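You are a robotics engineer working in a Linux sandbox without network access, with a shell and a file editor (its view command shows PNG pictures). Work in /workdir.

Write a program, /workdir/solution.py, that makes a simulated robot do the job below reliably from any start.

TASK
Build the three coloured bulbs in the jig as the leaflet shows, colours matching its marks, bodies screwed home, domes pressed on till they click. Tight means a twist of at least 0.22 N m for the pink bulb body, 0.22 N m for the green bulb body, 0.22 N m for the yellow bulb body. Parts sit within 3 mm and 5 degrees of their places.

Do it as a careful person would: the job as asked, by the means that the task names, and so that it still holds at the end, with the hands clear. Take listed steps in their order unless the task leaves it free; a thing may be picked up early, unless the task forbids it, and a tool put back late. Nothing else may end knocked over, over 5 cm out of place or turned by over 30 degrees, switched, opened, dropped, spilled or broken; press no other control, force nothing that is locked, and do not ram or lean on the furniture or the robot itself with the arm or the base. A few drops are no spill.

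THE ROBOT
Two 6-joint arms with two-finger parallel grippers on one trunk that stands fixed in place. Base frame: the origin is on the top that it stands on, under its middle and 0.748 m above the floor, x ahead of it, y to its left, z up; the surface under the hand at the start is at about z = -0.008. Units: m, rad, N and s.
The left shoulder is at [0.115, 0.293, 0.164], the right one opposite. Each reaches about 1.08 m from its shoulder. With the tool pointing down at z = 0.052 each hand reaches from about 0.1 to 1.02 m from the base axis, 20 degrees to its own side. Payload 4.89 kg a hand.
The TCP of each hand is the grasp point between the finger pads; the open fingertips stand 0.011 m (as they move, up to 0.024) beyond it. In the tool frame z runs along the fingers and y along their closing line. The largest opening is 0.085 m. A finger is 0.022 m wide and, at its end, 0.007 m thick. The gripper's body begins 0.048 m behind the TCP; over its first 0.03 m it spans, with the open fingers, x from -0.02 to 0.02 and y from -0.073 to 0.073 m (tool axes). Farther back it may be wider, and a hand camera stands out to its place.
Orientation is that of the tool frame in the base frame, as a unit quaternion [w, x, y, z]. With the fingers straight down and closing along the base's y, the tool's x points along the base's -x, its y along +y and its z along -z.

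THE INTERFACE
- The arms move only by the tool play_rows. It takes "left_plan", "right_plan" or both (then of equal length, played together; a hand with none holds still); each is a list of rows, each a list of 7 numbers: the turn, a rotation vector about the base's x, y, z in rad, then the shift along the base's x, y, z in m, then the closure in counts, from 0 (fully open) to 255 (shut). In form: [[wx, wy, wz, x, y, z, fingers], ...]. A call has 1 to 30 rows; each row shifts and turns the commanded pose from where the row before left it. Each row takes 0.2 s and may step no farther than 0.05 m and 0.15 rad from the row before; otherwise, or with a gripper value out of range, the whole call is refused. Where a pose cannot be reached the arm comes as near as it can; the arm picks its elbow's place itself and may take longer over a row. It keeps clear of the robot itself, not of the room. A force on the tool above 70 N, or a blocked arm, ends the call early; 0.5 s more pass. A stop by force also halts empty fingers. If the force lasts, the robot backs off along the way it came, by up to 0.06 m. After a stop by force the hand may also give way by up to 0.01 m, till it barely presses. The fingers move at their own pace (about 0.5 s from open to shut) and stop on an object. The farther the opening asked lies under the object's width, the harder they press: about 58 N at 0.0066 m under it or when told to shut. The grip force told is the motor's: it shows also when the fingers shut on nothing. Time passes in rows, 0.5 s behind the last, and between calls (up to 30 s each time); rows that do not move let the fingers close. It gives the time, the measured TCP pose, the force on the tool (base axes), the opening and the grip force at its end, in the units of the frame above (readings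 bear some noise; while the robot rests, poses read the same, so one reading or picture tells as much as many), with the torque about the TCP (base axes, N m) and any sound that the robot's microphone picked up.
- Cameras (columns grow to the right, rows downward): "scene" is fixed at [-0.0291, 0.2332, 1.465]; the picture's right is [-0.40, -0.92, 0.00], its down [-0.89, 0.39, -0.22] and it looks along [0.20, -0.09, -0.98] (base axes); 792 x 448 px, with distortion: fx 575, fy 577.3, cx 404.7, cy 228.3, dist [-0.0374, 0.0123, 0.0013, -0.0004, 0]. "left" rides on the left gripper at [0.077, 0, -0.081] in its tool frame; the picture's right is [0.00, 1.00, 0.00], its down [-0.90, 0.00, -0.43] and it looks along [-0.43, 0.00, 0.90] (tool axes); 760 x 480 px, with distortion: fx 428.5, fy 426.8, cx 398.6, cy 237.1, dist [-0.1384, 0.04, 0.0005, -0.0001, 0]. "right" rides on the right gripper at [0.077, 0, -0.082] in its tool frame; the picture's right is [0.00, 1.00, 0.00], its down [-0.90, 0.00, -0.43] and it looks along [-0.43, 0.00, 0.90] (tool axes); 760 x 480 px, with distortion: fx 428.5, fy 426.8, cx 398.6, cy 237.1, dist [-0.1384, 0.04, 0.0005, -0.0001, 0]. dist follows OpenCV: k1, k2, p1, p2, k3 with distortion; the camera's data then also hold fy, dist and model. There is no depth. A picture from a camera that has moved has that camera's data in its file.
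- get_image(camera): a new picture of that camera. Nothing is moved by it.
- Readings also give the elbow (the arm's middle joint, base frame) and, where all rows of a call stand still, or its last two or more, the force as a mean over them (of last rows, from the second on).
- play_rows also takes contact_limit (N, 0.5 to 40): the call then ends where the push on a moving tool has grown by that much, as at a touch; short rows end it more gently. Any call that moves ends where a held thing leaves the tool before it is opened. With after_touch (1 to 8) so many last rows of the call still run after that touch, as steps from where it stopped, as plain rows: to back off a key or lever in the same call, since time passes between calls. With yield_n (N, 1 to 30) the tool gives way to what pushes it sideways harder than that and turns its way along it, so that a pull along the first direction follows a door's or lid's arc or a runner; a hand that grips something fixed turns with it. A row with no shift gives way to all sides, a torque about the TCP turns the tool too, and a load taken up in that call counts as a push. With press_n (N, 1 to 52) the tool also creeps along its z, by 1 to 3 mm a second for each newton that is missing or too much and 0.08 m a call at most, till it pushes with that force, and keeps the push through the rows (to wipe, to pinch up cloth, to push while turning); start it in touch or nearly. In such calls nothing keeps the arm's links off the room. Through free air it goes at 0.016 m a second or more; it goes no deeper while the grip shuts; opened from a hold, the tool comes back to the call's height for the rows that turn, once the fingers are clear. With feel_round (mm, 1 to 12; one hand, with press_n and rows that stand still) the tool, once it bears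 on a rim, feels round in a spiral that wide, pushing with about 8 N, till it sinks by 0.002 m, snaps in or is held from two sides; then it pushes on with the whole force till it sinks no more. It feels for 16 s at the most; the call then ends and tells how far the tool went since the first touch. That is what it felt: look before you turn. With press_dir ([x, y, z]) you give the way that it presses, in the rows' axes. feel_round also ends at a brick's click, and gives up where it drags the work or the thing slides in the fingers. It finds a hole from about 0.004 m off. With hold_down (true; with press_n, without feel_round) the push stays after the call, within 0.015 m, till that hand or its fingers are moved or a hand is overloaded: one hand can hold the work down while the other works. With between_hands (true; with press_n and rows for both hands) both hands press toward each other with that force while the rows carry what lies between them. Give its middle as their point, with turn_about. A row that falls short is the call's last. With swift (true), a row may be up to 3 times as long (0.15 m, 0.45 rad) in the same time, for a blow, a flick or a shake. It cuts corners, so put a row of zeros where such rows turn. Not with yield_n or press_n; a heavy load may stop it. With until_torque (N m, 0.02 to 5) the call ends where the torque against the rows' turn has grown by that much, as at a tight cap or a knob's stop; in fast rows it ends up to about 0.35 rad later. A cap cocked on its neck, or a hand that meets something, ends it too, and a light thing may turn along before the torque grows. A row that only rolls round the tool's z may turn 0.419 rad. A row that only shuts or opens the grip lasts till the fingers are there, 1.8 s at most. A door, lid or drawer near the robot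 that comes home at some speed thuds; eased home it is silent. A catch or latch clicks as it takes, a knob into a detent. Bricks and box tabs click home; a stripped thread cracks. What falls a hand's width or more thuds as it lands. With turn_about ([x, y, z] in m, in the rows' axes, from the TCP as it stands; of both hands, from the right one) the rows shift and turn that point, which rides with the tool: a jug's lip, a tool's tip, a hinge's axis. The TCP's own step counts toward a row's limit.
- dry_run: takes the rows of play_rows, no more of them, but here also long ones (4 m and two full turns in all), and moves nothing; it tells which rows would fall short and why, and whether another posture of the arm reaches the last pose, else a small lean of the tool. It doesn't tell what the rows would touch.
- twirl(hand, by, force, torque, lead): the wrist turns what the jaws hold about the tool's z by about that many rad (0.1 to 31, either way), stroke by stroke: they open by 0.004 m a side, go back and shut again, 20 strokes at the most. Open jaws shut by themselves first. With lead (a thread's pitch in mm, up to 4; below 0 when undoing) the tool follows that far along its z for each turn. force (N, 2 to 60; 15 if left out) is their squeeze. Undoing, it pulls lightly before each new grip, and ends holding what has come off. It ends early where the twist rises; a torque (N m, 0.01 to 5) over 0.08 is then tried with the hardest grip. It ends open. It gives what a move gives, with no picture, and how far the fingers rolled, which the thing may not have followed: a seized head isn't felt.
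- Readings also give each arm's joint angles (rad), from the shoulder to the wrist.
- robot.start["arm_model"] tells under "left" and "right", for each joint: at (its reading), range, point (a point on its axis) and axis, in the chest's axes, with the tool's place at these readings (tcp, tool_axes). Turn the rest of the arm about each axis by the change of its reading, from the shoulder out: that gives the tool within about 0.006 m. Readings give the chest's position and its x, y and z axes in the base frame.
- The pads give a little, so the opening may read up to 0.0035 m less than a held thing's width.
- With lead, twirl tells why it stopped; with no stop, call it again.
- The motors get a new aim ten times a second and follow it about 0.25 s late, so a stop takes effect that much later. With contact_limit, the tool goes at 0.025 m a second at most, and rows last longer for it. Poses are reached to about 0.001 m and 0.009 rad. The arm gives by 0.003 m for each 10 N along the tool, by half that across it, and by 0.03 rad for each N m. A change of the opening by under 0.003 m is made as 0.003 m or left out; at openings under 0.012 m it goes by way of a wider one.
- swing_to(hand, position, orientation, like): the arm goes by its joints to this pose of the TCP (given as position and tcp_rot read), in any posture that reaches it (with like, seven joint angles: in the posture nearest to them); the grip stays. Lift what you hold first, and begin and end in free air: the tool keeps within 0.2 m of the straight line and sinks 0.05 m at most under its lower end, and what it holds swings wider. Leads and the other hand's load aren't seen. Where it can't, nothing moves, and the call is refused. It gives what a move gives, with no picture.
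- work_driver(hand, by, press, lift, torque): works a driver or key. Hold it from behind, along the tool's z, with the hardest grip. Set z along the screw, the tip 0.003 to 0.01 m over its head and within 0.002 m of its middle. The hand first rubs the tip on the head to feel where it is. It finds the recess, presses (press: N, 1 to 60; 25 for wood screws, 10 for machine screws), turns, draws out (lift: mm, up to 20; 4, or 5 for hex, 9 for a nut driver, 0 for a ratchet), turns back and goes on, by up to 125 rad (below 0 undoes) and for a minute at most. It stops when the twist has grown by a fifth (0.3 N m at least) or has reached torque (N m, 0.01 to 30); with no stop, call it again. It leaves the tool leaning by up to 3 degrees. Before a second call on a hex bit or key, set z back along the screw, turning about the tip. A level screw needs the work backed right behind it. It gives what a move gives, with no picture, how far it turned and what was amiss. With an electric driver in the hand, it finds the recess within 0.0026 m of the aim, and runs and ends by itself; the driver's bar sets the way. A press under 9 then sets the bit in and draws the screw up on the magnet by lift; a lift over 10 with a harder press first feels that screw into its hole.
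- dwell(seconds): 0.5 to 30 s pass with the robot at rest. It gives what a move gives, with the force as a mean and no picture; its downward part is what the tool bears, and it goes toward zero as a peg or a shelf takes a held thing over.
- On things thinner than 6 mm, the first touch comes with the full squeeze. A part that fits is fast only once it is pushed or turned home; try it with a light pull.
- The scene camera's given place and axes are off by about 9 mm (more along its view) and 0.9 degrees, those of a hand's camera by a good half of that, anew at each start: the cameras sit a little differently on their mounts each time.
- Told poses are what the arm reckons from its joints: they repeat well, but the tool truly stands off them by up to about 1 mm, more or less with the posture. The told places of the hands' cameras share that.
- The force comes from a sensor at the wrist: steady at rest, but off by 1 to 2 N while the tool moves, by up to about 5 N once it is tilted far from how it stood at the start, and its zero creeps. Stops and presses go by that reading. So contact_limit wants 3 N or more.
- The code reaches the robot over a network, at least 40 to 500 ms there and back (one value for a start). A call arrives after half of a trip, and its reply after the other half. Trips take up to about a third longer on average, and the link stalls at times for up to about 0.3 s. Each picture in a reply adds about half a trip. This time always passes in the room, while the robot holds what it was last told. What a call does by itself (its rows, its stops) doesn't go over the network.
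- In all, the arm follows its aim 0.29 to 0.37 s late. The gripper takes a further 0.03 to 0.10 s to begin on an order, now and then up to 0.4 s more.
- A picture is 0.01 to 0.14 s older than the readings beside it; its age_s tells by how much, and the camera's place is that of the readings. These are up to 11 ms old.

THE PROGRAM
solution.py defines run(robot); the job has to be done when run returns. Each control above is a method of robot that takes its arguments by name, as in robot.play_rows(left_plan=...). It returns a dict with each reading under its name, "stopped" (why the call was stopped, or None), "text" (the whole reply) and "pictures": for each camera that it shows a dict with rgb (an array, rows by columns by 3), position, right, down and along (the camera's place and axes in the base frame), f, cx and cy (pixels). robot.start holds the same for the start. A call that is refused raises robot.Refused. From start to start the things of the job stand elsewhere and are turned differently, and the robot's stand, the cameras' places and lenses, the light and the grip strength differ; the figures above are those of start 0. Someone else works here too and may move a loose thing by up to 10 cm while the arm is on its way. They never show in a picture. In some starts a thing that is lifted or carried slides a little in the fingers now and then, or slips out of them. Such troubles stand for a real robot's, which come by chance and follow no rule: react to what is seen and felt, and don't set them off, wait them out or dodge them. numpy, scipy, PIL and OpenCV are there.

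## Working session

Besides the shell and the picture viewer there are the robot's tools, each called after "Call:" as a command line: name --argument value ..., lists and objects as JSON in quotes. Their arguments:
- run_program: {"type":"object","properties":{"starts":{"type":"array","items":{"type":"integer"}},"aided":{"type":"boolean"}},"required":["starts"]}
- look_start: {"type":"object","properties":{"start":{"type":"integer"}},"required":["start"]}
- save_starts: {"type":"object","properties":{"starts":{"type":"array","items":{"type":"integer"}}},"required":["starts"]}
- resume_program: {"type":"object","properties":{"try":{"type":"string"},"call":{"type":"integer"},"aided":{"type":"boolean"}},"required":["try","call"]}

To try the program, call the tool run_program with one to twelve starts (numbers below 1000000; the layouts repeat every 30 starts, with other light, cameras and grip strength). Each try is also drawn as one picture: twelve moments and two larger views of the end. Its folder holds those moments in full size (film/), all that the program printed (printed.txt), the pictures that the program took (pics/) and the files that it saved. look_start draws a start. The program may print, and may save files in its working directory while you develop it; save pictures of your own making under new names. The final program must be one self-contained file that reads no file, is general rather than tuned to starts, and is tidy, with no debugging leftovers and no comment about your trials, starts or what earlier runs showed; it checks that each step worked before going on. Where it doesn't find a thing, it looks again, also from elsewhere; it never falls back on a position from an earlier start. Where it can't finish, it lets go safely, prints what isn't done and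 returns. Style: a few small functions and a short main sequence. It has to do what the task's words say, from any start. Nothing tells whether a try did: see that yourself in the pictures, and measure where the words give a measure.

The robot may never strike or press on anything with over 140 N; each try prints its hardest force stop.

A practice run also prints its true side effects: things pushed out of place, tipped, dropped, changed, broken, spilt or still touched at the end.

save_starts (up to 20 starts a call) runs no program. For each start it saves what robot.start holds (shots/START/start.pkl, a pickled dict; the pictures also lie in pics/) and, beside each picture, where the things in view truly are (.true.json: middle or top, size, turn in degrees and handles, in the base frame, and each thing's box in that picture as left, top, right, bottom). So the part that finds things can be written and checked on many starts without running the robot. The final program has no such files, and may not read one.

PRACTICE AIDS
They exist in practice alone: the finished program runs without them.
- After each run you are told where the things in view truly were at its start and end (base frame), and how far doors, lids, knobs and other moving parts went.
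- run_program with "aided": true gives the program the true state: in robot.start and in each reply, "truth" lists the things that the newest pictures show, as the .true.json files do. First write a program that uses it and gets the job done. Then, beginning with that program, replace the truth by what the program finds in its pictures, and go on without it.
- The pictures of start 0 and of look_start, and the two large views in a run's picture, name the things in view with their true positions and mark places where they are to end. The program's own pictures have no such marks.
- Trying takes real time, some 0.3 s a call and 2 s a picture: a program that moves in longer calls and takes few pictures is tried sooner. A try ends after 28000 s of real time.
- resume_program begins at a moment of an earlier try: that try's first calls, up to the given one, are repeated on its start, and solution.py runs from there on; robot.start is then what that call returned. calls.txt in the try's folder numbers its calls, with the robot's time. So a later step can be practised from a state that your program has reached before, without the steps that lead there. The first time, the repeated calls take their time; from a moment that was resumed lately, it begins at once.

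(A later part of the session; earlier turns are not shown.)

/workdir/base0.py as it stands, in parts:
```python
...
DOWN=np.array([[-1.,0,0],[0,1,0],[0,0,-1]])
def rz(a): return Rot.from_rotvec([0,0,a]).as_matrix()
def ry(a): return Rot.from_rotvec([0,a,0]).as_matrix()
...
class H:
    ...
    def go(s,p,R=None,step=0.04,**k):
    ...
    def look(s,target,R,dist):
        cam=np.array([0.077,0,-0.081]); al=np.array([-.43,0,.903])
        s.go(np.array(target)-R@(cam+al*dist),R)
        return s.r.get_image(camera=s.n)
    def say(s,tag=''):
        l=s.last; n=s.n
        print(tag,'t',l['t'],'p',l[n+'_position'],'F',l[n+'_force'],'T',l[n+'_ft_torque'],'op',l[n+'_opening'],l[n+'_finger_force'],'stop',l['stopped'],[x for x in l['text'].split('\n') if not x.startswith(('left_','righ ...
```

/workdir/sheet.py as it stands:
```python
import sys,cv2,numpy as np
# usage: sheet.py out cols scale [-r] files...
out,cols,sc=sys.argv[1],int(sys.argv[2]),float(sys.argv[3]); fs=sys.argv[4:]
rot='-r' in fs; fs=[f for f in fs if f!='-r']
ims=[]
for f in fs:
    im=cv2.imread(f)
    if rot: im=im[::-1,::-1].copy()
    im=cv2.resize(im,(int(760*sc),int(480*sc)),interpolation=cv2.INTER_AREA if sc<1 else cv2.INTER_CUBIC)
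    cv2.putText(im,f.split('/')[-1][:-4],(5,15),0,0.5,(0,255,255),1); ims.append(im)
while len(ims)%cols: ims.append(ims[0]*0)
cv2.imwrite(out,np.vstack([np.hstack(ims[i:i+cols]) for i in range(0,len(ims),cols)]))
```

View /workdir/tmp/a.png

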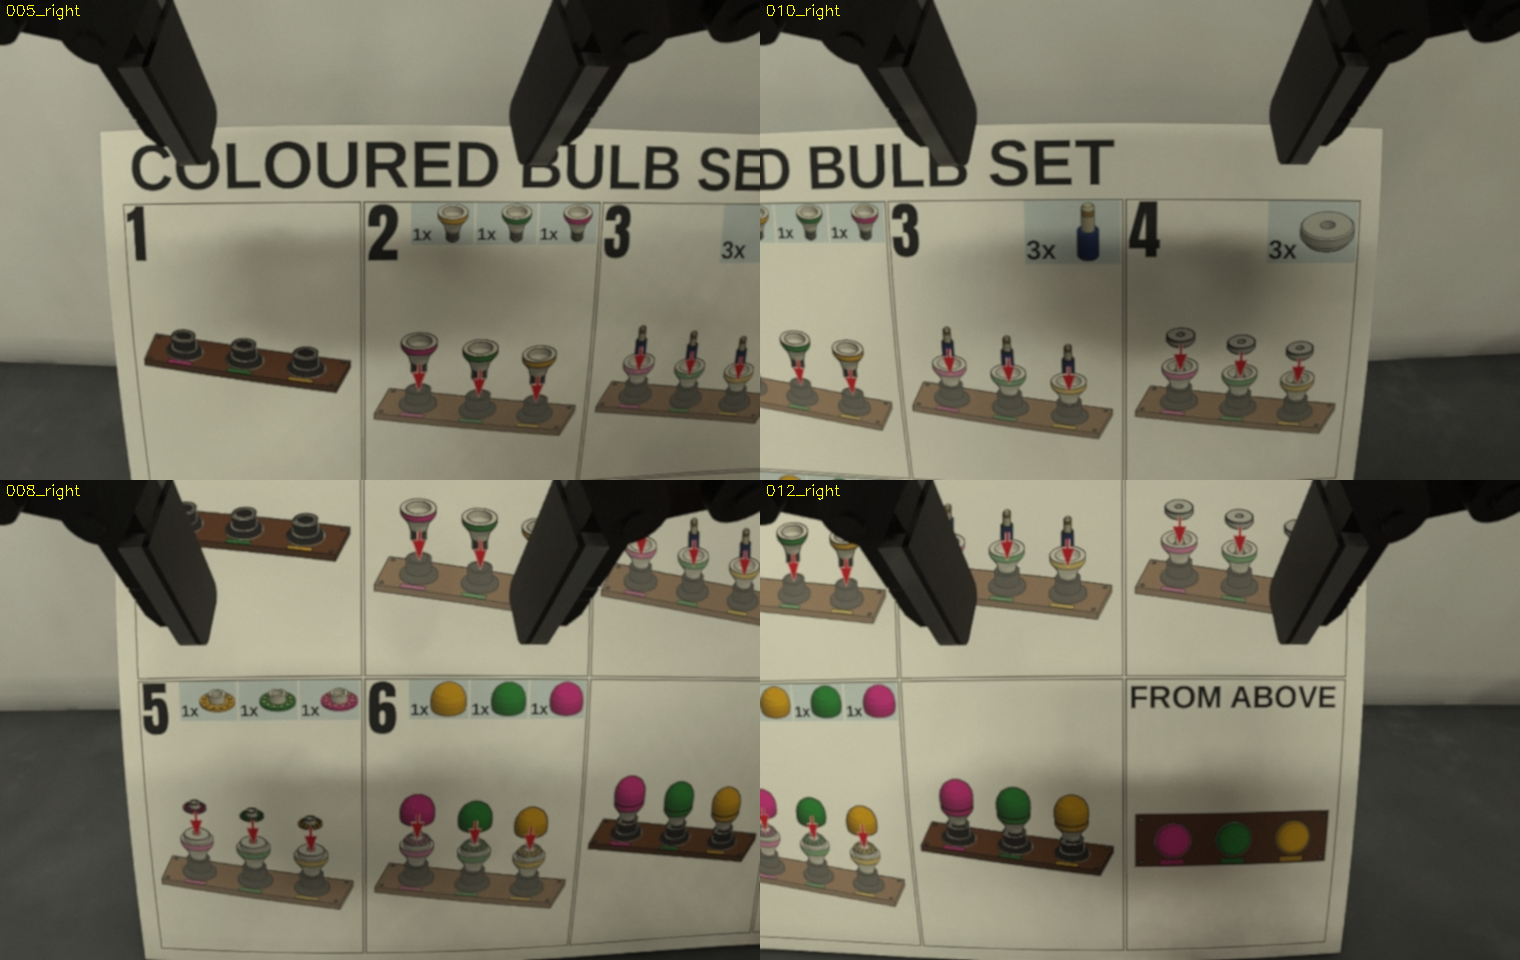

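View /workdir/tmp/b.png

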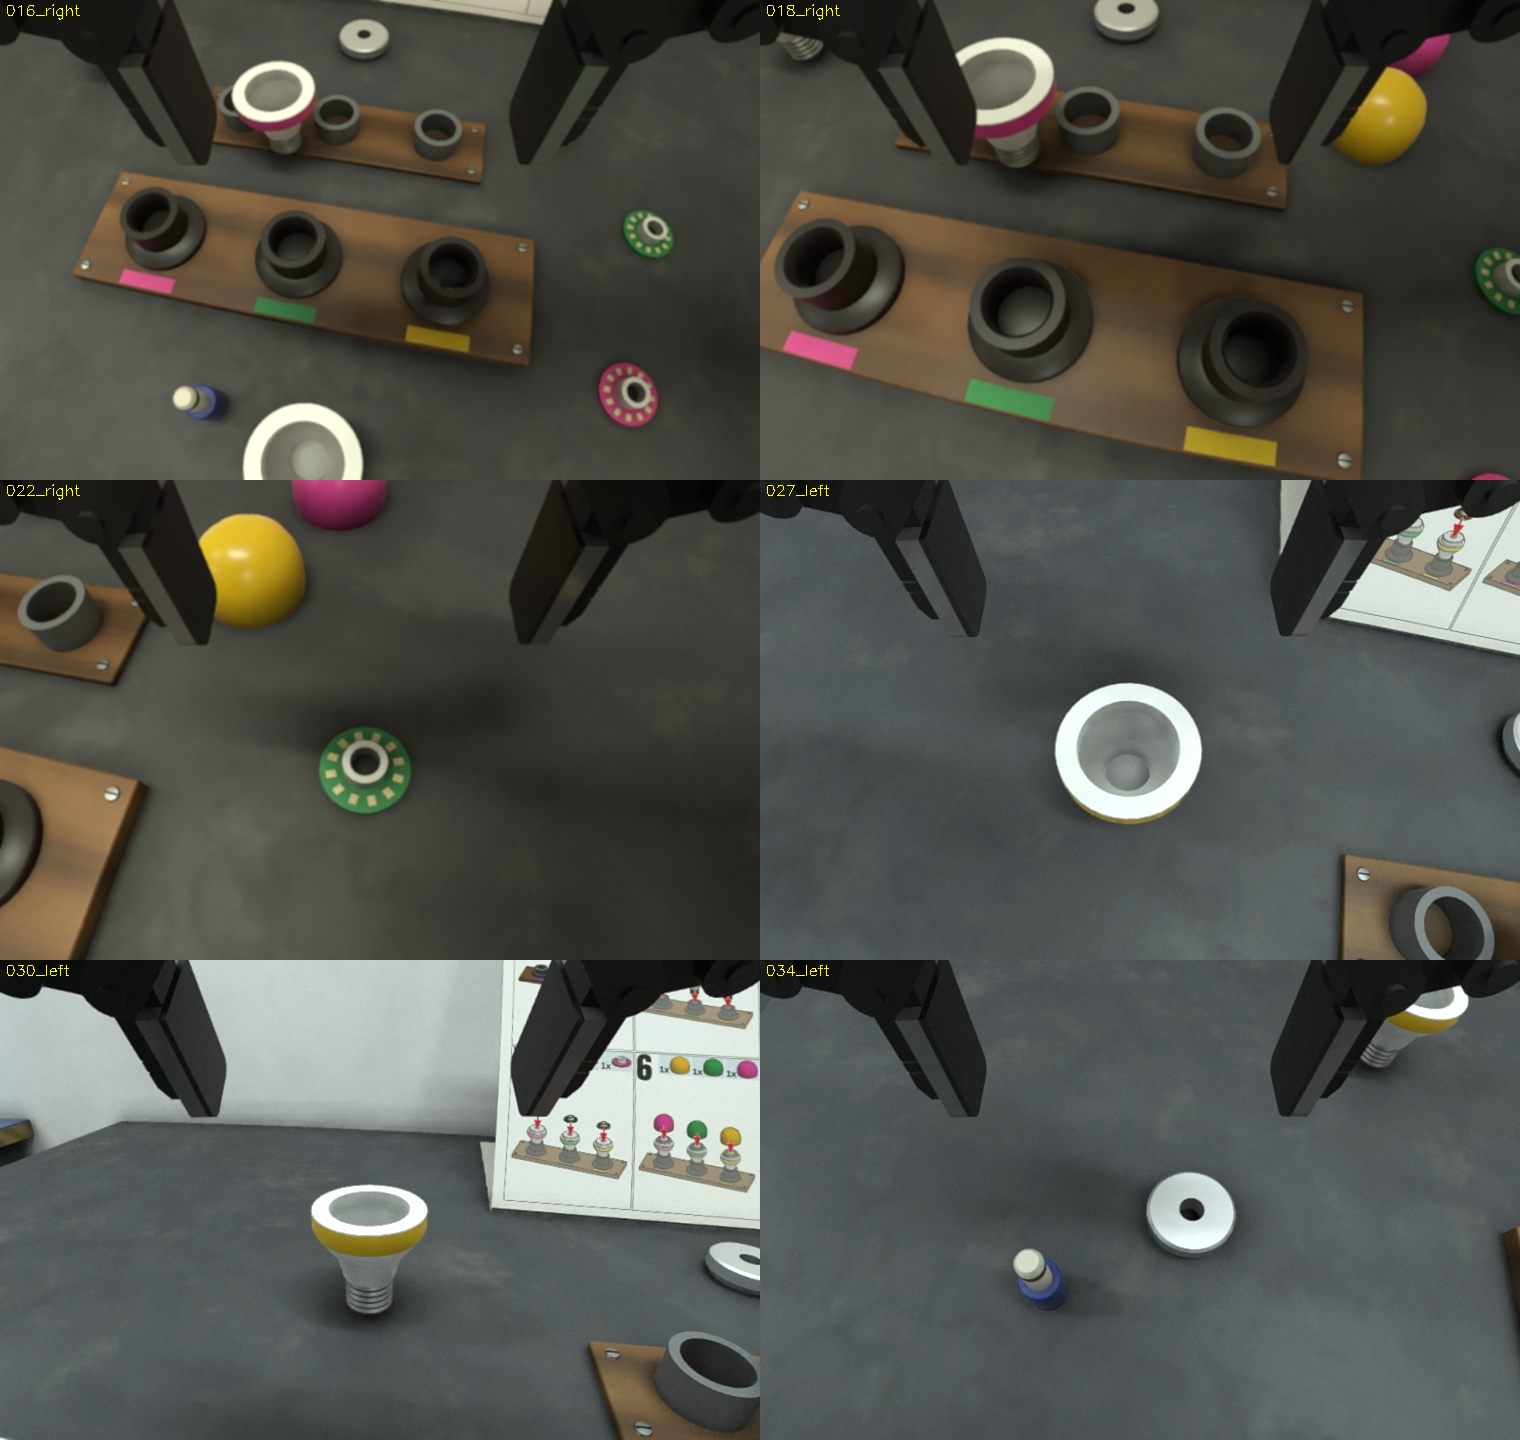

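```bash
cd /workdir
cp base0.py solution.py; cat >> solution.py <<'E'
def run(robot):
    L=H(robot,'left'); R=H(robot,'right')
    L.go([0.4,0.62,0.3],DOWN)
    R.go([0.38,0.0,0.25],DOWN)
    for yaw,tilt,d in ((0,0,.25),(0,-.35,.27),(0,.4,.27),(50,0,.25),(100,0,.25),(100,.4,.27),(150,0,.25),(60,0,.35),(-50,0,.25),(-100,0,.25),(-100,.4,.27)):
        R.look([0.30,0.0,0.02],rz(np.radians(yaw))@ry(tilt)@DOWN,d); R.say()
    R.go([0.42,-0.2,0.2],DOWN)
    for yaw,tilt,d in ((60,0,.2),(120,0,.2),(180,-.3,.2),(150,-.65,.2)):
        R.look([0.36,-0.19,0.03],rz(np.radians(yaw))@ry(tilt)@DOWN,d); R.say()
    R.go([0.42,-0.3,0.25],rz(1.5)@DOWN)
    R.go([0.4,-0.62,0.3],DOWN)
    L.go([0.45,0.4,0.25],DOWN)
    for yaw,tilt,d in ((0,0,.19),(-60,0,.19),(-120,0,.19),(-170,-.3,.19),(-150,-.7,.19)):
        L.look([0.36,0.41,0.035],rz(np.radians(yaw))@ry(tilt)@DOWN,d); L.say()
    L.go([0.5,0.35,0.22],rz(-1.5)@DOWN)
    for yaw,tilt,d in ((-90,-.85,.17),(-90,-.4,.17),(-90,0,.17),(0,0,.17),(0,.4,.19),(80,0,.17)):
        L.look([0.492,0.239,0.06],rz(np.radians(yaw))@ry(tilt)@DOWN,d); L.say()
    L.go([0.4,0.2,0.3],DOWN)
    L.go([0.4,0.2,0.3],rz(-1.5)@DOWN)
    for yaw,tilt,d,z in ((-150,-.5,.45,.1),(-150,-.9,.45,.25),(-180,-.9,.45,.25),(-180,-.3,.45,.1)):
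        L.look([0.0,0.0,z],rz(np.radians(yaw))@ry(tilt)@DOWN,d); L.say()
    print('done')
E
```

```text
(no output)
```

Call:
run_program --starts '[0]'

```text
start 0: the program ran to its end; ended at 88 s after 69 calls; force stops 0; side effects: none; picture: runs/005_start0/film.png
truly, at the start (base frame, m): bulb driver middle [0.189, 0.095, 0.019], turned -157.0 degrees; heat sink middle [0.372, 0.377, 0.0], turned 58.0 degrees; pink light disc middle [0.19, -0.172, -0.002], turned 16.0 degrees; bulb driver middle [0.333, 0.45, 0.019], turned 172.0 degrees; heat sink middle [0.51, -0.003, 0.0], turned -33.0 degrees; green light disc middle [0.307, -0.219, -0.002], turned 131.0 degrees; bulb driver middle [0.093, 0.117, 0.019], turned 167.0 degrees; yellow light disc middle [0.199, -0.325, -0.002], turned 7.0 degrees; pink bulb body middle [0.386, 0.06, 0.029], turned -84.0 degrees; pink bulb dome middle [0.49, -0.204, 0.013], turned 168.0 degrees; green bulb body middle [0.158, 0.029, 0.023], turned 157.0 degrees; green bulb dome middle [0.035, -0.179, 0.013], turned 176.0 degrees; yellow bulb body middle [0.492, 0.239, 0.023], turned -120.0 degrees; yellow bulb dome middle [0.414, -0.158, 0.013], turned -77.0 degrees; leaflet middle [0.661, -0.085, 0.125], turned -102.0 degrees
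truly, at the end (base frame, m): bulb driver middle [0.189, 0.095, 0.019], turned -157.0 degrees; heat sink middle [0.372, 0.377, 0.0], turned 58.0 degrees; pink light disc middle [0.19, -0.172, -0.002], turned 16.0 degrees; bulb driver middle [0.333, 0.45, 0.019], turned 172.0 degrees; green light disc middle [0.307, -0.219, -0.002], turned 131.0 degrees; bulb driver middle [0.093, 0.117, 0.019], turned 167.0 degrees; heat sink middle [0.157, 0.311, 0.0], turned -154.0 degrees; yellow light disc middle [0.199, -0.325, -0.002], turned 7.0 degrees; pink bulb body middle [0.386, 0.06, 0.029], turned -84.0 degrees; pink bulb dome middle [0.49, -0.204, 0.013], turned 168.0 degrees; green bulb body middle [0.158, 0.029, 0.023], turned 157.0 degrees; green bulb dome middle [0.035, -0.179, 0.013], turned 176.0 degrees; yellow bulb body middle [0.492, 0.239, 0.023], turned -120.0 degrees; flex spool middle [0.595, -0.6, 0.022], turned 121.0 degrees
 z of: [1.571, -4.538]"]
 t 54.8 p [0.3627, 0.4144, 0.1254] F [-0.2, -0.8, 0.1] T [0.1, -0.05, 0.0] op 0.0852 0.1 stop None ["left joints allow a turn about the tool's z of: [0.524, -5.585]"]
 t 56.7 p [0.3809, 0.4139, 0.1219] F [0.6, 0.1, -0.2] T [-0.05, 0.08, -0.01] op 0.0852 0.1 stop None ['left hand out of reach, approached as far as the arm can: row 5 (row 5: joint 6 at its end (1 is at the shoulder); short by 0.001 m and 0.052 rad)', "left joints allow a turn about the tool's z of: [0.0, -6.109]"]
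 t 58.0 p [0.3943, 0.422, 0.1139] F [0.3, 0.6, 0.0] T [-0.1, 0.07, 0.04] op 0.0852 0.2 stop None ['left hand out of reach, approached as far as the arm can: row 2 (row 2: joint 6 at its end (1 is at the shoulder); short by 0.007 m and 0.07 rad)', "left joints allow a turn about the tool's z of: [0.0, -6.109]"]
 t 62.8 p [0.4919, 0.291, 0.1111] F [1.9, 0.1, -0.7] T [-0.14, 0.17, -0.25] op 0.0852 0.1 stop None ["left joints allow a turn about the tool's z of: [0.873, -5.236]"]
 t 64.5 p [0.4922, 0.264, 0.128] F [1.0, -0.8, -0.7] T [0.04, 0.14, -0.09] op 0.0852 0.0 stop None ["left joints allow a turn about the tool's z of: [1.222, -4.712]"]
 t 66.0 p [0.4918, 0.2347, 0.1321] F [-0.1, 0.8, 0.4] T [-0.11, -0.01, -0.01] op 0.0852 0.0 stop None ["left joints allow a turn about the tool's z of: [1.571, -4.363]"]
 t 69.3 p [0.4948, 0.2394, 0.1317] F [0.4, -0.4, -0.6] T [0.03, 0.08, -0.02] op 0.0852 0.0 stop None ["left joints allow a turn about the tool's z of: [3.142, -2.967]"]
 t 70.8 p [0.5231, 0.2394, 0.1459] F [0.5, 0.5, 0.3] T [-0.1, 0.07, 0.03] op 0.0852 0.1 stop None ["left joints allow a turn about the tool's z of: [3.142, -2.967]"]
 t 73.9 p [0.4926, 0.2426, 0.1324] F [0.3, -0.4, 0.2] T [0.06, 0.04, 0.02] op 0.0852 0.1 stop None ["left joints allow a turn about the tool's z of: [4.538, -1.571]"]
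 t 82.3 p [0.2238, 0.1291, 0.3303] F [1.0, 0.7, -1.4] T [-0.18, 0.25, 0.0] op 0.0852 0.1 stop None ["left joints allow a turn about the tool's z of: [0.698, -5.411]"]
 t 83.8 p [0.2834, 0.1639, 0.3607] F [0.6, 0.9, -0.1] T [-0.15, 0.08, 0.02] op 0.0852 0.1 stop None ["left joints allow a turn about the tool's z of: [0.175, -5.76]"]
 t 85.7 p [0.3268, -0.0004, 0.3609] F [1.3, 1.5, 0.4] T [-0.2, 0.11, 0.14] op 0.0852 0.0 stop None ["left joints allow a turn about the tool's z of: [0.175, -5.76]"]
 t 87.5 p [0.2081, 0.0005, 0.377] F [-0.2, 0.1, 0.2] T [-0.02, -0.01, 0.0] op 0.0852 0.2 stop None ["left joints allow a turn about the tool's z of: [0.698, -5.411]"]
done
```

Call:
save_starts --starts '[30,32,33,34,39,41,45,47,49,50,53,62,63,64,79,70,56,58,59,36]'

```text
shots/30: start.pkl, pics/000_scene.true.json, pics/000_right.true.json, pics/000_left.true.json
shots/32: start.pkl, pics/000_scene.true.json, pics/000_right.true.json, pics/000_left.true.json
shots/33: start.pkl, pics/000_scene.true.json, pics/000_right.true.json, pics/000_left.true.json
shots/34: start.pkl, pics/000_scene.true.json, pics/000_right.true.json, pics/000_left.true.json
shots/39: start.pkl, pics/000_scene.true.json, pics/000_right.true.json, pics/000_left.true.json
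shots/41: start.pkl, pics/000_scene.true.json, pics/000_right.true.json, pics/000_left.true.json
shots/45: start.pkl, pics/000_scene.true.json, pics/000_right.true.json, pics/000_left.true.json
shots/47: start.pkl, pics/000_scene.true.json, pics/000_right.true.json, pics/000_left.true.json
shots/49: start.pkl, pics/000_scene.true.json, pics/000_right.true.json, pics/000_left.true.json
shots/50: start.pkl, pics/000_scene.true.json, pics/000_right.true.json, pics/000_left.true.json
shots/53: start.pkl, pics/000_scene.true.json, pics/000_right.true.json, pics/000_left.true.json
shots/62: start.pkl, pics/000_scene.true.json, pics/000_right.true.json, pics/000_left.true.json
shots/63: start.pkl, pics/000_scene.true.json, pics/000_right.true.json, pics/000_left.true.json
shots/64: start.pkl, pics/000_scene.true.json, pics/000_right.true.json, pics/000_left.true.json
shots/79: start.pkl, pics/000_scene.true.json, pics/000_right.true.json, pics/000_left.true.json
shots/70: start.pkl, pics/000_scene.true.json, pics/000_right.true.json, pics/000_left.true.json
shots/56: start.pkl, pics/000_scene.true.json, pics/000_right.true.json, pics/000_left.true.json
shots/58: start.pkl, pics/000_scene.true.json, pics/000_right.true.json, pics/000_left.true.json
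shots/59: start.pkl, pics/000_scene.true.json, pics/000_right.true.json, pics/000_left.true.json
shots/36: start.pkl, pics/000_scene.true.json, pics/000_right.true.json, pics/000_left.true.json
```

```bash
cd /workdir && cat > truth.py <<'E'
import json,pickle,glob,os
def things(s):
    T={}
    for c in ('scene','left','right'):
        for t in json.load(open(f'/workdir/shots/{s}/pics/000_{c}.true.json'))['things']:
            T[(t['name'],tuple(t['centre']))]=t
    return T
E
python3 - <<'E'
from truth import *
import numpy as np
for s in [30, 32, 33, 34, 39, 41, 45, 47, 49, 50, 53, 62, 63, 64, 79, 70, 56, 58, 59, 36]:
    A=things(s%30); B=things(s)
    d=pickle.load(open(f'/workdir/shots/{s}/start.pkl','rb'))
    new=[(k,B[k]['tilt']) for k in B if not any(a[0]==k[0] and np.hypot(a[1][0]-k[1][0],a[1][1]-k[1][1])<0.002 and A[a]['tilt']==B[k]['tilt'] for a in A)]
    print(s,len(A),len(B),d['pictures']['scene']['position'],[ (d['pictures'][c]['f'],d['pictures'][c]['dist'][0]) for c in ('left','right')],[t['foot_top_z'][0] for t in B.values() if t['name']=='leaflet'],new)
for s in range(30):
    d=pickle.load(open(f'/workdir/shots/{s}/start.pkl','rb'))
    p=d['pictures']['left']
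    print(s,p['rgb'].shape,p['f'],p['cx'],p['cy'],p['dist'][:2],p['model'],[(t['centre'][:2],t['yaw']) for t in things(s).values() if t['name']=='leaflet'],[(t['centre'],t['yaw'],t['tilt']) for t in things(s).values() if t['tilt'] and 'spool' not in t['name']])
E
ls runs/005_start0/pics/*.png | xargs -n1 basename | tr '\n' ' '; cd runs/005_start0/pics; python3 /workdir/sheet.py /workdir/tmp/a.png 5 0.42 -r $(ls *.png | grep -v ^000)
```

```text
30 15 15 [ 0.0052 -0.7533  0.5127] [(428.5, np.float64(-0.1384)), (428.5, np.float64(-0.1384))] [-0.008] [(('heat sink', (0.157, 0.311, 0.0)), 0)]
32 14 15 [0.0984 0.2354 1.1275] [(428.5, np.float64(-0.1384)), (428.5, np.float64(-0.1384))] [-0.004] [(('heat sink', (0.13, 0.529, 0.004)), 0)]
33 14 16 [ 0.1141 -0.7519  0.6697] [(428.5, np.float64(-0.1384)), (428.5, np.float64(-0.1384))] [-0.003] [(('heat sink', (0.221, 0.281, 0.005)), 0), (('yellow bulb body', (0.132, 0.277, 0.028)), 0)]
34 15 16 [-0.0745 -0.0281  1.0369] [(428.5, np.float64(-0.1384)), (428.5, np.float64(-0.1384))] [-0.009] [(('heat sink', (0.296, 0.453, -0.001)), 0), (('green bulb body', (0.316, -0.061, 0.016)), 57)]
39 16 16 [0.0455 0.0605 1.1126] [(428.5, np.float64(-0.1384)), (428.5, np.float64(-0.1384))] [-0.008] [(('green bulb body', (0.388, -0.107, 0.016)), 60), (('flex spool', (0.847, -0.563, 0.022)), 180)]
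41 15 12 [-0.6128  2.6867  1.0589] [(428.5, np.float64(-0.1384)), (428.5, np.float64(-0.1384))] [-0.001] []
45 15 15 [ 0.0846 -0.8291  0.8409] [(428.5, np.float64(-0.1384)), (428.5, np.float64(-0.1384))] [-0.008] [(('bulb driver', (0.165, 0.296, 0.019)), 0), (('green bulb body', (0.357, -0.145, 0.012)), 74)]
47 16 16 [-0.0119 -0.6819  0.7082] [(428.5, np.float64(-0.1384)), (428.5, np.float64(-0.1384))] [-0.006] [(('pink bulb body', (0.507, 0.099, 0.013)), 74)]
49 14 16 [0.0785 0.0898 1.1466] [(428.5, np.float64(-0.1384)), (428.5, np.float64(-0.1384))] [-0.007] [(('yellow light disc', (0.167, -0.236, -0.001)), 0), (('green bulb body', (0.175, 0.012, 0.024)), 0)]
50 16 14 [0.115  0.7861 0.6508] [(428.5, np.float64(-0.1384)), (428.5, np.float64(-0.1384))] [-0.007] []
53 16 16 [0.0738 0.1509 1.1283] [(428.5, np.float64(-0.1384)), (428.5, np.float64(-0.1384))] [-0.008] [(('pink bulb body', (0.346, 0.028, 0.016)), 60)]
62 14 15 [-0.1836  0.379   1.4843] [(428.5, np.float64(-0.1384)), (428.5, np.float64(-0.1384))] [-0.004] [(('heat sink', (0.13, 0.529, 0.004)), 0), (('pink bulb body', (0.079, 0.271, 0.027)), 0)]
63 14 16 [ 0.1142 -0.0598  1.1782] [(428.5, np.float64(-0.1384)), (428.5, np.float64(-0.1384))] [-0.003] [(('heat sink', (0.221, 0.281, 0.005)), 0), (('yellow bulb body', (0.132, 0.277, 0.028)), 0)]
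64 15 16 [0.1288 0.1847 1.0859] [(428.5, np.float64(-0.1384)), (428.5, np.float64(-0.1384))] [-0.009] [(('heat sink', (0.296, 0.453, -0.001)), 0), (('green bulb body', (0.311, -0.078, 0.015)), 60)]
79 14 15 [-0.795   1.321   0.6737] [(428.5, np.float64(-0.1384)), (428.5, np.float64(-0.1384))] [-0.007] [(('green bulb body', (0.175, 0.012, 0.024)), 0)]
70 13 16 [0.2196 0.927  0.6422] [(428.5, np.float64(-0.1384)), (428.5, np.float64(-0.1384))] [0.0] [(('bulb driver', (0.24, 0.108, 0.026)), 0), (('green bulb dome', (0.256, -0.394, 0.021)), 0), (('yellow bulb dome', (0.156, 0.063, 0.021)), 0)]
56 14 15 [-0.0589 -0.8227  0.5802] [(428.5, np.float64(-0.1384)), (428.5, np.float64(-0.1384))] [-0.005] [(('bulb driver', (0.241, 0.421, 0.022)), 0), (('bulb driver', (0.235, 0.379, 0.022)), 0)]
58 15 15 [ 0.0466 -0.0394  1.0722] [(428.5, np.float64(-0.1384)), (428.5, np.float64(-0.1384))] [-0.006] [(('yellow light disc', (0.232, -0.497, 0.0)), 0)]
59 15 16 [ 0.1092 -0.1279  1.0302] [(428.5, np.float64(-0.1384)), (428.5, np.float64(-0.1384))] [-0.007] [(('yellow bulb dome', (0.038, -0.179, 0.015)), 0)]
36 15 16 [-0.2221 -0.2291  1.0103] [(428.5, np.float64(-0.1384)), (428.5, np.float64(-0.1384))] [-0.006] [(('pink bulb dome', (0.208, -0.207, 0.015)), 0)]
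0 (480, 760, 3) 428.5 398.6 237.1 [-0.1384  0.04  ] radial [([0.661, -0.085], -102.0)] []
1 (480, 760, 3) 428.5 398.6 237.1 [-0.1384  0.04  ] radial [([0.704, 0.035], -84.0)] []
2 (480, 760, 3) 428.5 398.6 237.1 [-0.1384  0.04  ] radial [([0.659, 0.153], -90.0)] []
3 (480, 760, 3) 428.5 398.6 237.1 [-0.1384  0.04  ] radial [([0.689, 0.138], -85.0)] []
4 (480, 760, 3) 428.5 398.6 237.1 [-0.1384  0.04  ] radial [([0.651, 0.048], -97.0)] [([0.312, -0.082, 0.016], -97.0, 59)]
5 (480, 760, 3) 428.5 398.6 237.1 [-0.1384  0.04  ] radial [([0.678, -0.093], -89.0)] []
6 (480, 760, 3) 428.5 398.6 237.1 [-0.1384  0.04  ] radial [([0.665, 0.197], -99.0)] []
7 (480, 760, 3) 428.5 398.6 237.1 [-0.1384  0.04  ] radial [([0.636, -0.007], -78.0)] []
8 (480, 760, 3) 428.5 398.6 237.1 [-0.1384  0.04  ] radial [([0.702, -0.113], -93.0)] []
9 (480, 760, 3) 428.5 398.6 237.1 [-0.1384  0.04  ] radial [([0.675, -0.027], -75.0)] [([0.388, -0.093, 0.016], 95.0, 60)]
10 (480, 760, 3) 428.5 398.6 237.1 [-0.1384  0.04  ] radial [([0.675, 0.098], -112.0)] []
11 (480, 760, 3) 428.5 398.6 237.1 [-0.1384  0.04  ] radial [([0.685, 0.012], -97.0)] [([0.375, 0.16, 0.024], 79.0, 60)]
12 (480, 760, 3) 428.5 398.6 237.1 [-0.1384  0.04  ] radial [([0.639, -0.073], -100.0)] []
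13 (480, 760, 3) 428.5 398.6 237.1 [-0.1384  0.04  ] radial [([0.656, 0.018], -76.0)] []
14 (480, 760, 3) 428.5 398.6 237.1 [-0.1384  0.04  ] radial [([0.685, -0.077], -99.0)] []
15 (480, 760, 3) 428.5 398.6 237.1 [-0.1384  0.04  ] radial [([0.67, -0.155], -90.0)] [([0.358, -0.139, 0.012], 6.0, 74)]
16 (480, 760, 3) 428.5 398.6 237.1 [-0.1384  0.04  ] radial [([0.653, -0.173], -85.0)] []
17 (480, 760, 3) 428.5 398.6 237.1 [-0.1384  0.04  ] radial [([0.702, 0.054], -100.0)] [([0.516, 0.083, 0.013], 136.0, 74)]
18 (480, 760, 3) 428.5 398.6 237.1 [-0.1384  0.04  ] radial [([0.675, 0.042], -108.0)] []
19 (480, 760, 3) 428.5 398.6 237.1 [-0.1384  0.04  ] radial [([0.627, -0.028], -93.0)] []
20 (480, 760, 3) 428.5 398.6 237.1 [-0.1384  0.04  ] radial [([0.644, -0.141], -95.0)] []
21 (480, 760, 3) 428.5 398.6 237.1 [-0.1384  0.04  ] radial [([0.597, -0.274], -100.0)] []
22 (480, 760, 3) 428.5 398.6 237.1 [-0.1384  0.04  ] radial [([0.648, -0.084], -81.0)] []
23 (480, 760, 3) 428.5 398.6 237.1 [-0.1384  0.04  ] radial [([0.657, 0.036], -103.0)] [([0.348, 0.035, 0.016], -106.0, 60)]
24 (480, 760, 3) 428.5 398.6 237.1 [-0.1384  0.04  ] radial [([0.645, -0.101], -93.0)] []
25 (480, 760, 3) 428.5 398.6 237.1 [-0.1384  0.04  ] radial [([0.675, 0.053], -99.0)] []
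26 (480, 760, 3) 428.5 398.6 237.1 [-0.1384  0.04  ] radial [([0.652, -0.078], -99.0)] []
27 (480, 760, 3) 428.5 398.6 237.1 [-0.1384  0.04  ] radial [([0.699, 0.008], -88.0)] []
28 (480, 760, 3) 428.5 398.6 237.1 [-0.1384  0.04  ] radial [([0.621, -0.013], -82.0)] []
29 (480, 760, 3) 428.5 398.6 237.1 [-0.1384  0.04  ] radial [([0.681, -0.058], -96.0)] []
000_left.png 000_right.png 000_scene.png 004_right.png 007_right.png 009_right.png 011_right.png 014_right.png 016_right.png 018_right.png 021_right.png 023_right.png 026_right.png 028_right.png 032_right.png 034_right.png 037_right.png 039_right.png 045_left.png 048_left.png 050_left.png 052_left.png 055_left.png 058_left.png 061_left.png 063_left.png 065_left.png 068_left.png 070_left.png 076_left.png 078_left.png 080_left.png 083_left.png 
```

View /workdir/tmp/a.png

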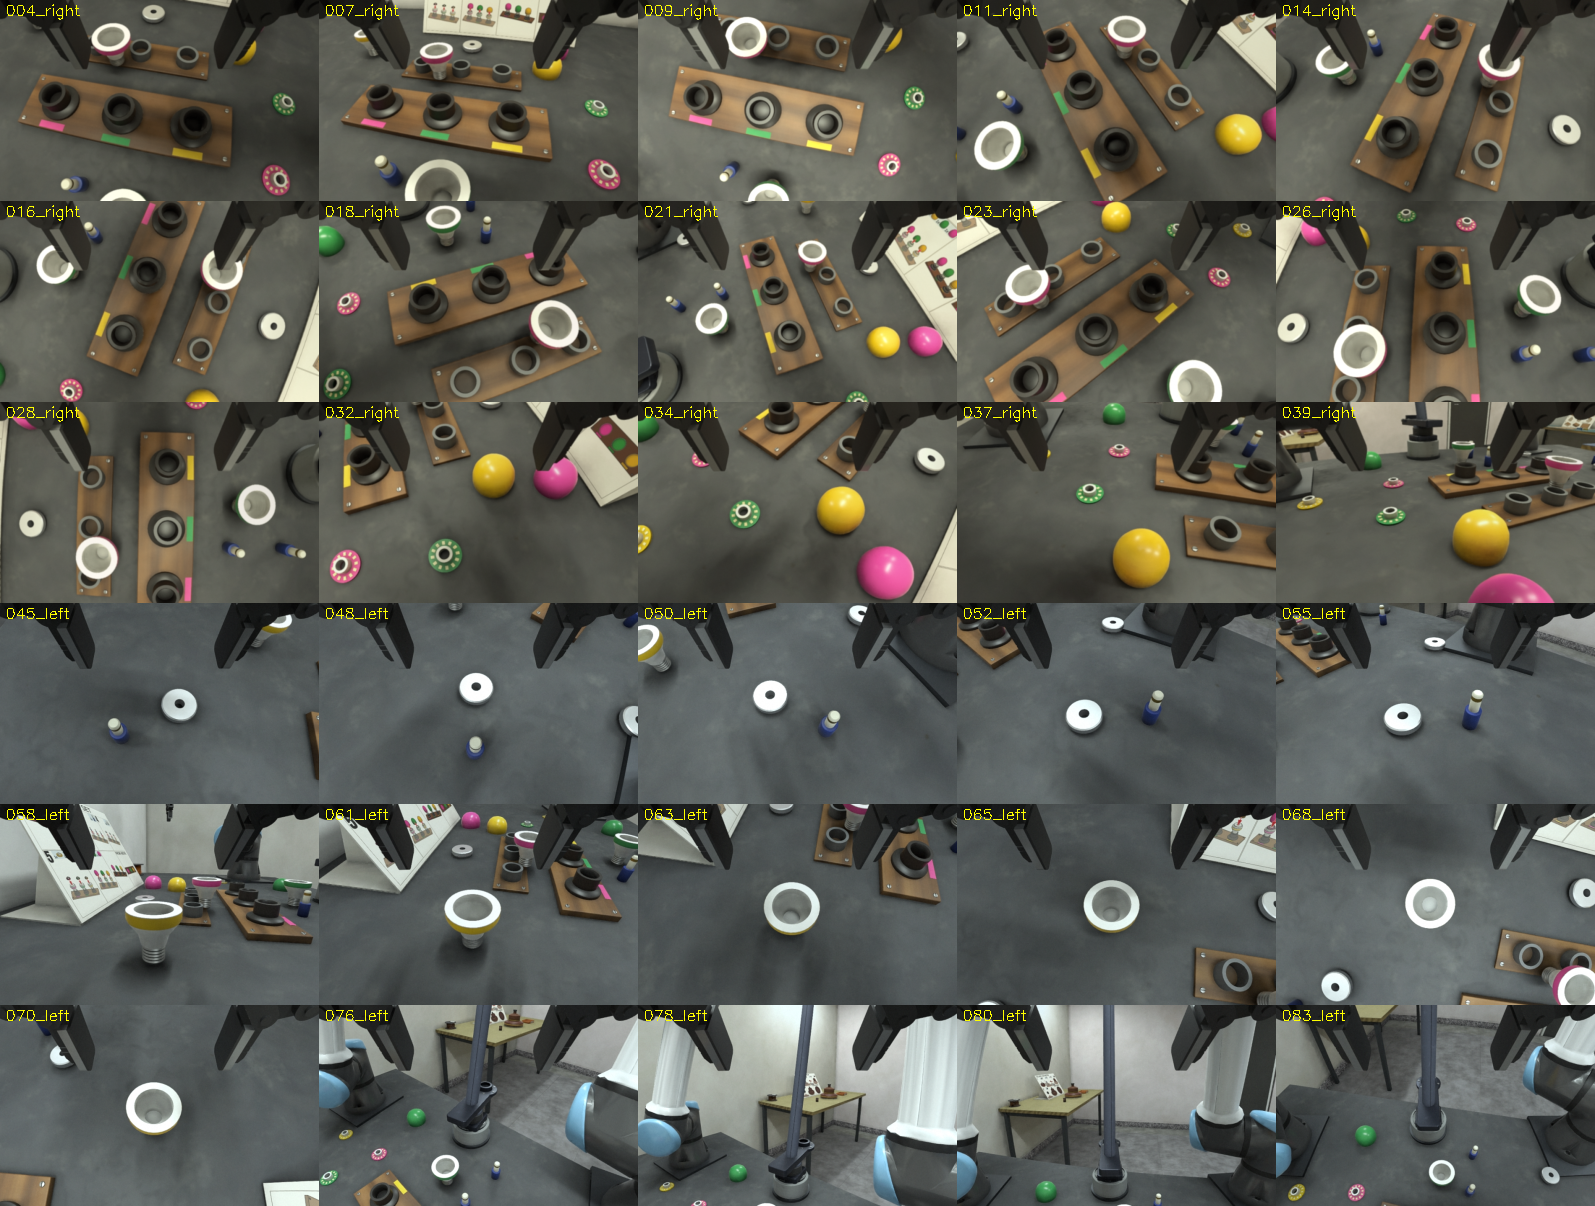

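```bash
cd /workdir && cat > vis0.py <<'E'
import numpy as np, cv2, json, glob
from scipy.spatial.transform import Rotation as Rot
from scipy.ndimage import map_coordinates
from scipy.optimize import least_squares
class Pic:
    def __init__(s,f):
        s.f=f; d=json.load(open(f[:-4]+'.json')); s.d=d
        s.bgr=cv2.imread(f); s.p0=np.array(d['position']); R=np.array([d['right'],d['down'],d['along']]).T
        s.R0=Rot.from_matrix(R).as_matrix(); s.set(np.zeros(6))
    def set(s,c):
        s.p=s.p0+s.R0@c[:3]; s.R=s.R0@Rot.from_rotvec(c[3:]).as_matrix(); return s
    def proj(s,P):
        Q=(np.asarray(P)-s.p)@s.R; x=Q[...,0]/Q[...,2]; y=Q[...,1]/Q[...,2]; r=x*x+y*y
        k1,k2,p1,p2,k3=s.d['dist']; g=1+r*(k1+r*(k2+r*k3))
        return np.stack([s.d['f']*(x*g+2*p1*x*y+p2*(r+2*x*x))+s.d['cx'], s.d['fy']*(y*g+p1*(r+2*y*y)+2*p2*x*y)+s.d['cy']],-1)
    def sample(s,P):
        uv=s.proj(P).astype(np.float32); return cv2.remap(s.bgr,uv[...,0],uv[...,1],cv2.INTER_CUBIC)
    def zoom(s,c,half,n=380):
        c=np.array(c,float); v=c-s.p; v/=np.linalg.norm(v); r=np.cross(v,[0,0,1]); r/=np.linalg.norm(r); u=np.cross(r,v)
        t=np.linspace(-half,half,n); return s.sample(c+t[None,:,None]*r-t[:,None,None]*u)
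def edges(pic,c,r,pol,rng,n=48,chan=None):
    a=np.arange(n)*2*np.pi/n; d=np.stack([np.cos(a),np.sin(a),0*a],1)
    uv=pic.proj(c+r*d); t=pic.proj(c+r*d+1e-5*np.cross([0,0,1],d))-uv; nn=np.stack([t[:,1],-t[:,0]],1); nn/=np.linalg.norm(nn,axis=1)[:,None]
    nn*=np.sign((nn*(uv-pic.proj(c))).sum(1))[:,None]
    s=np.arange(-rng,rng+.01,.25); Q=uv[:,None]+s[None,:,None]*nn[:,None]
    g=((pic.bgr/255.)**1.0).min(2) if chan is None else chan
    g=cv2.GaussianBlur(g,(0,0),0.7)
    v=map_coordinates(g,[Q[...,1],Q[...,0]],order=3); gr=np.gradient(v,axis=1)*pol*4
    i=gr.argmax(1); ok=(i>0)&(i<len(s)-1)&(gr.max(1)>0.02)&(uv[:,0]>8)&(uv[:,0]<750)&(uv[:,1]>8)&(uv[:,1]<470)
    i=np.clip(i,1,len(s)-2); k=np.arange(n); a_,b_,c_=gr[k,i-1],gr[k,i],gr[k,i+1]
    off=s[i]+.25*0.5*(a_-c_)/(a_-2*b_+c_-1e-12)
    return d[ok],(uv+off[:,None]*nn)[ok],nn[ok]
E
python3 - <<'E'
from vis0 import *
P=lambda n:Pic(f'runs/005_start0/pics/{n}.png')
z=[P('058_left').zoom([.492,.239,.023],.042),P('063_left').zoom([.492,.239,.04],.036),P('068_left').zoom([.492,.239,.05],.036),P('055_left').zoom([.333,.45,.019],.036),
P('055_left').zoom([.372,.377,.0],.032),P('058_left').zoom([.51,-.003,.0],.036),P('039_right').zoom([.307,-.219,.0],.03),P('039_right').zoom([.414,-.158,.013],.04),
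P('058_left').zoom([.315,.1,.02],.04),P('004_right').zoom([.30,.012,.02],.04),P('009_right').zoom([.30,.012,.02],.04),P('045_left').zoom([.333,.45,.019],.036)]
cv2.imwrite('tmp/a.png',np.vstack([np.hstack(z[i:i+4]) for i in (0,4,8)]))
E
```

```text
(no output)
```

View /workdir/tmp/a.png

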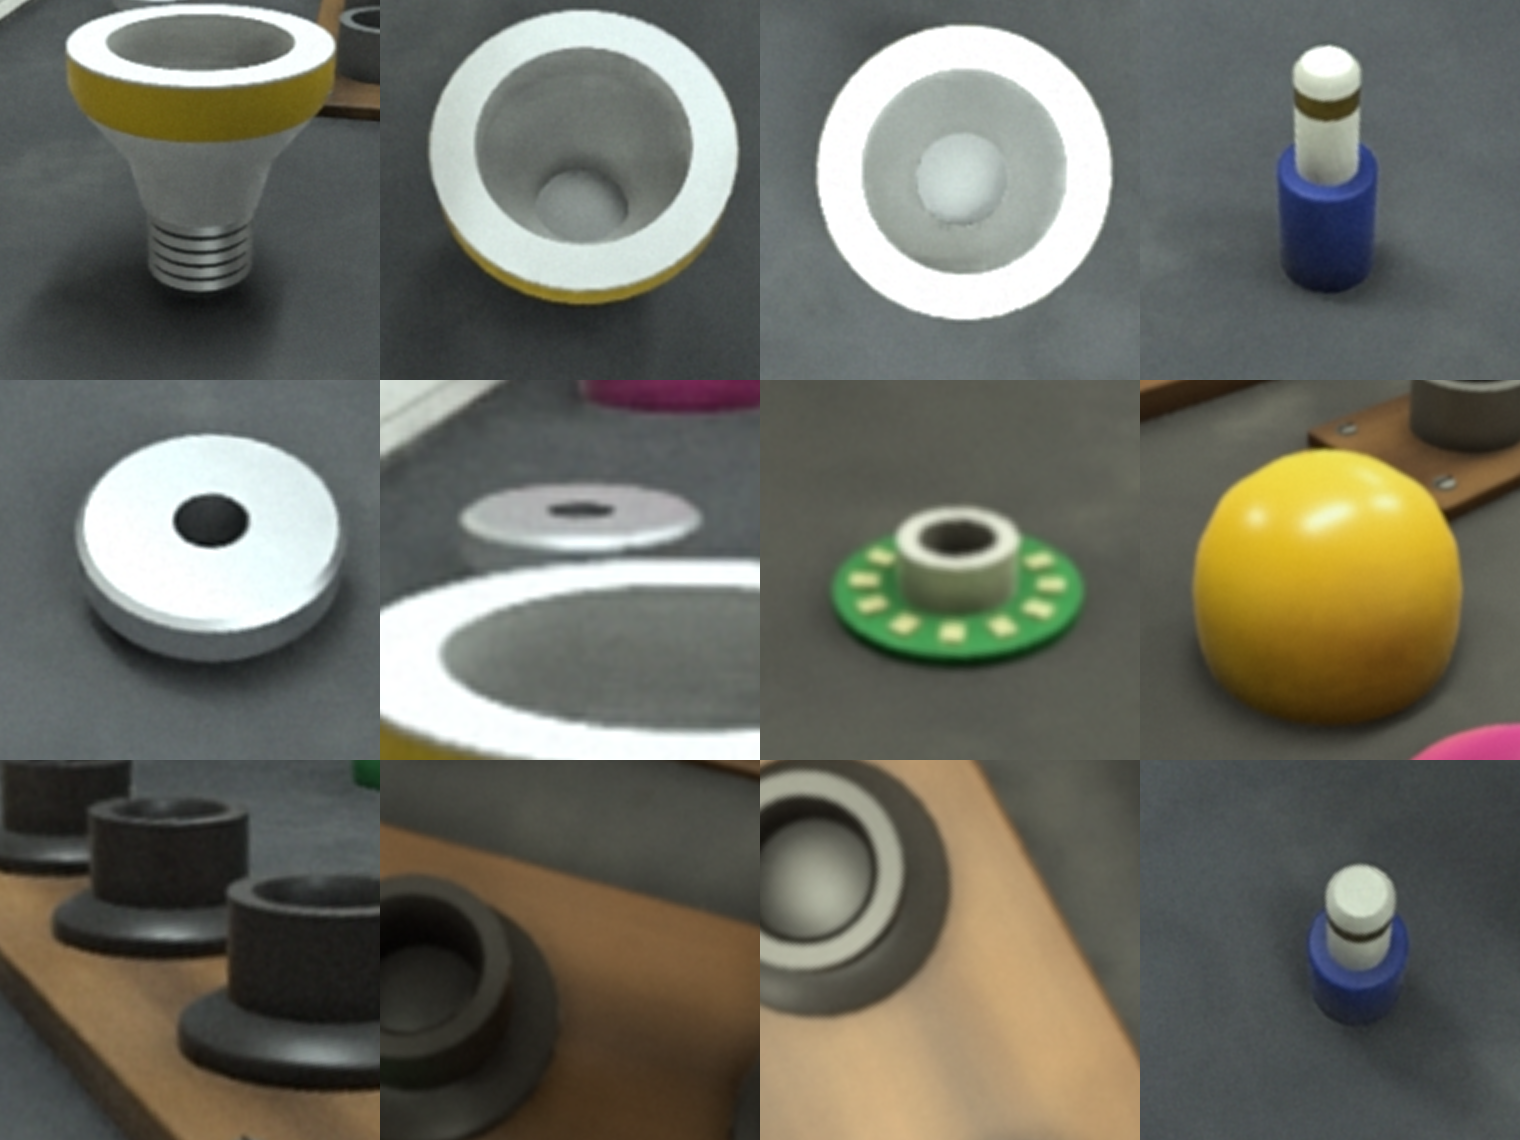

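```bash
cd /workdir && cat > cal0.py <<'E'
from vis0 import *
import pickle
np.set_printoptions(precision=4,suppress=True,linewidth=150)
objs=[('body',[.386,.06,.060]),('body',[.158,.029,.054]),('body',[.492,.239,.054]),('sink',[.372,.377,.007]),('sink',[.51,-.003,.007]),('disc',[.307,-.219,.004]),('disc',[.19,-.172,.004])]
rad0={'body':[.0275,.019],'sink':[.0215,.0062],'disc':[.0095,.0062]}
out={}
for cam in ('right','left'):
    pics=[Pic(f) for f in sorted(glob.glob(f'runs/00[45]_start0/pics/*_{cam}.png')) if '000_' not in f]
    x=np.r_[np.zeros(6),np.array([o[1] for o in objs]).ravel(),sum(rad0.values(),[])]; x0=x.copy()
    K=list(rad0); no=len(objs)
    for it,rng in enumerate((9,5,3,2,2)):
        obs=[]
        for p in pics:
            p.set(x[:6]); ch=(p.bgr/255.).min(2)
            for j,(k,_) in enumerate(objs):
                c=x[6+3*j:9+3*j]; q=(c-p.p)@p.R
                if q[2]<.05 or abs(q[0]/q[2])>.9 or abs(q[1]/q[2])>.55 or np.linalg.norm(q)>.42: continue
                uv=p.proj(c)
                if uv[1]>280 and abs(uv[0]-398)>90: continue
                if (p.p-c)[2]/np.linalg.norm(q)<.5: continue
                if it<2 and k!='body': continue
                for e,pol in ((0,-1),(1,1)):
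                    if k!='body' and e==0: continue
                    ri=6+3*no+2*K.index(k)+e
                    d,u,n=edges(p,c,x[ri],pol,rng*(2 if it==0 else 1),chan=ch)
                    if len(d)>20: obs.append((p,j,ri,d,u,n,pol))
        def res(x,split=False):
            r=[((p.set(x[:6]).proj(x[6+3*j:9+3*j]+x[ri]*d)-u)*n).sum(1) for p,j,ri,d,u,n,pol in obs]
            return r if split else np.r_[np.concatenate(r),(x-x0)/0.01]
        x=least_squares(res,x,loss='soft_l1',f_scale=.5,x_scale=1e-3).x
    r=res(x,True); print(cam,len(obs),'cal',x[:6],'rms',np.sqrt(np.mean(np.concatenate(r)**2)),'med',np.median(abs(np.concatenate(r))))
    print(((x-x0)[6:6+3*no].reshape(-1,3)*1000).round(1).tolist(),x[6+3*no:]*1000)
    print([ (o[0].f[-13:-10],o[1],round(float(np.sqrt(np.mean(a**2))),2)) for o,a in zip(obs,r) if o[6]==1])
    out[cam]=x[:6]; out[cam+'obj']=x[6:6+3*no].reshape(-1,3)
pickle.dump(out,open('tmp/cal0.pkl','wb'))
E
python3 cal0.py
```

```text
right 50 cal [-0.0003  0.0003 -0.0032  0.006   0.0035  0.0023] rms 0.28867371974581474 med 0.19202454819592787
[[-0.1, 0.3, 0.5], [0.0, 0.3, 0.5], [0.0, 0.0, 0.0], [0.0, 0.0, 0.0], [0.0, 0.5, 0.4], [-0.2, -0.1, 0.4], [0.2, 0.2, 0.5]] [28.2709 19.7178 21.5     6.1016  9.5     6.1834]
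[('016', 0, 0.19), ('016', 1, 0.3), ('016', 5, 0.23), ('016', 6, 0.1), ('022', 5, 0.3), ('004', 4, 0.34), ('004', 5, 0.26), ('004', 6, 0.2), ('007', 1, 0.31), ('007', 5, 0.28), ('007', 6, 0.24), ('009', 5, 0.3), ('009', 6, 0.27), ('011', 0, 0.41), ('011', 1, 0.33), ('014', 4, 0.21), ('016', 4, 0.11), ('016', 6, 0.3), ('018', 0, 0.12), ('018', 1, 0.21), ('018', 5, 0.19), ('018', 6, 0.21), ('021', 0, 0.21), ('021', 1, 0.24), ('023', 1, 0.45), ('026', 0, 0.26), ('026', 1, 0.15), ('026', 4, 0.15), ('026', 5, 0.34), ('028', 0, 0.46), ('028', 1, 0.34), ('028', 4, 0.33), ('032', 5, 0.19), ('032', 6, 0.43), ('034', 5, 0.2), ('037', 5, 0.18)]
left 23 cal [ 0.0024 -0.0012 -0.0062  0.0094 -0.      0.0043] rms 0.26099860414624343 med 0.17203335800877945
[[0.0, 0.0, 0.0], [0.2, 0.3, 0.4], [0.1, -0.1, 0.4], [0.0, -0.0, 0.4], [0.0, 0.0, 0.0], [0.0, 0.0, 0.0], [0.0, 0.0, 0.0]] [28.1486 19.8196 21.5     6.3477  9.5     6.2   ]
[('/02', 2, 0.23), ('/03', 3, 0.27), ('/04', 3, 0.21), ('/04', 3, 0.1), ('/05', 3, 0.27), ('/05', 3, 0.18), ('/05', 3, 0.25), ('/06', 2, 0.27), ('/06', 2, 0.25), ('/06', 2, 0.22), ('/06', 2, 0.55), ('/06', 3, 0.08), ('/07', 2, 0.34), ('/07', 1, 0.27), ('/08', 1, 0.2)]
```

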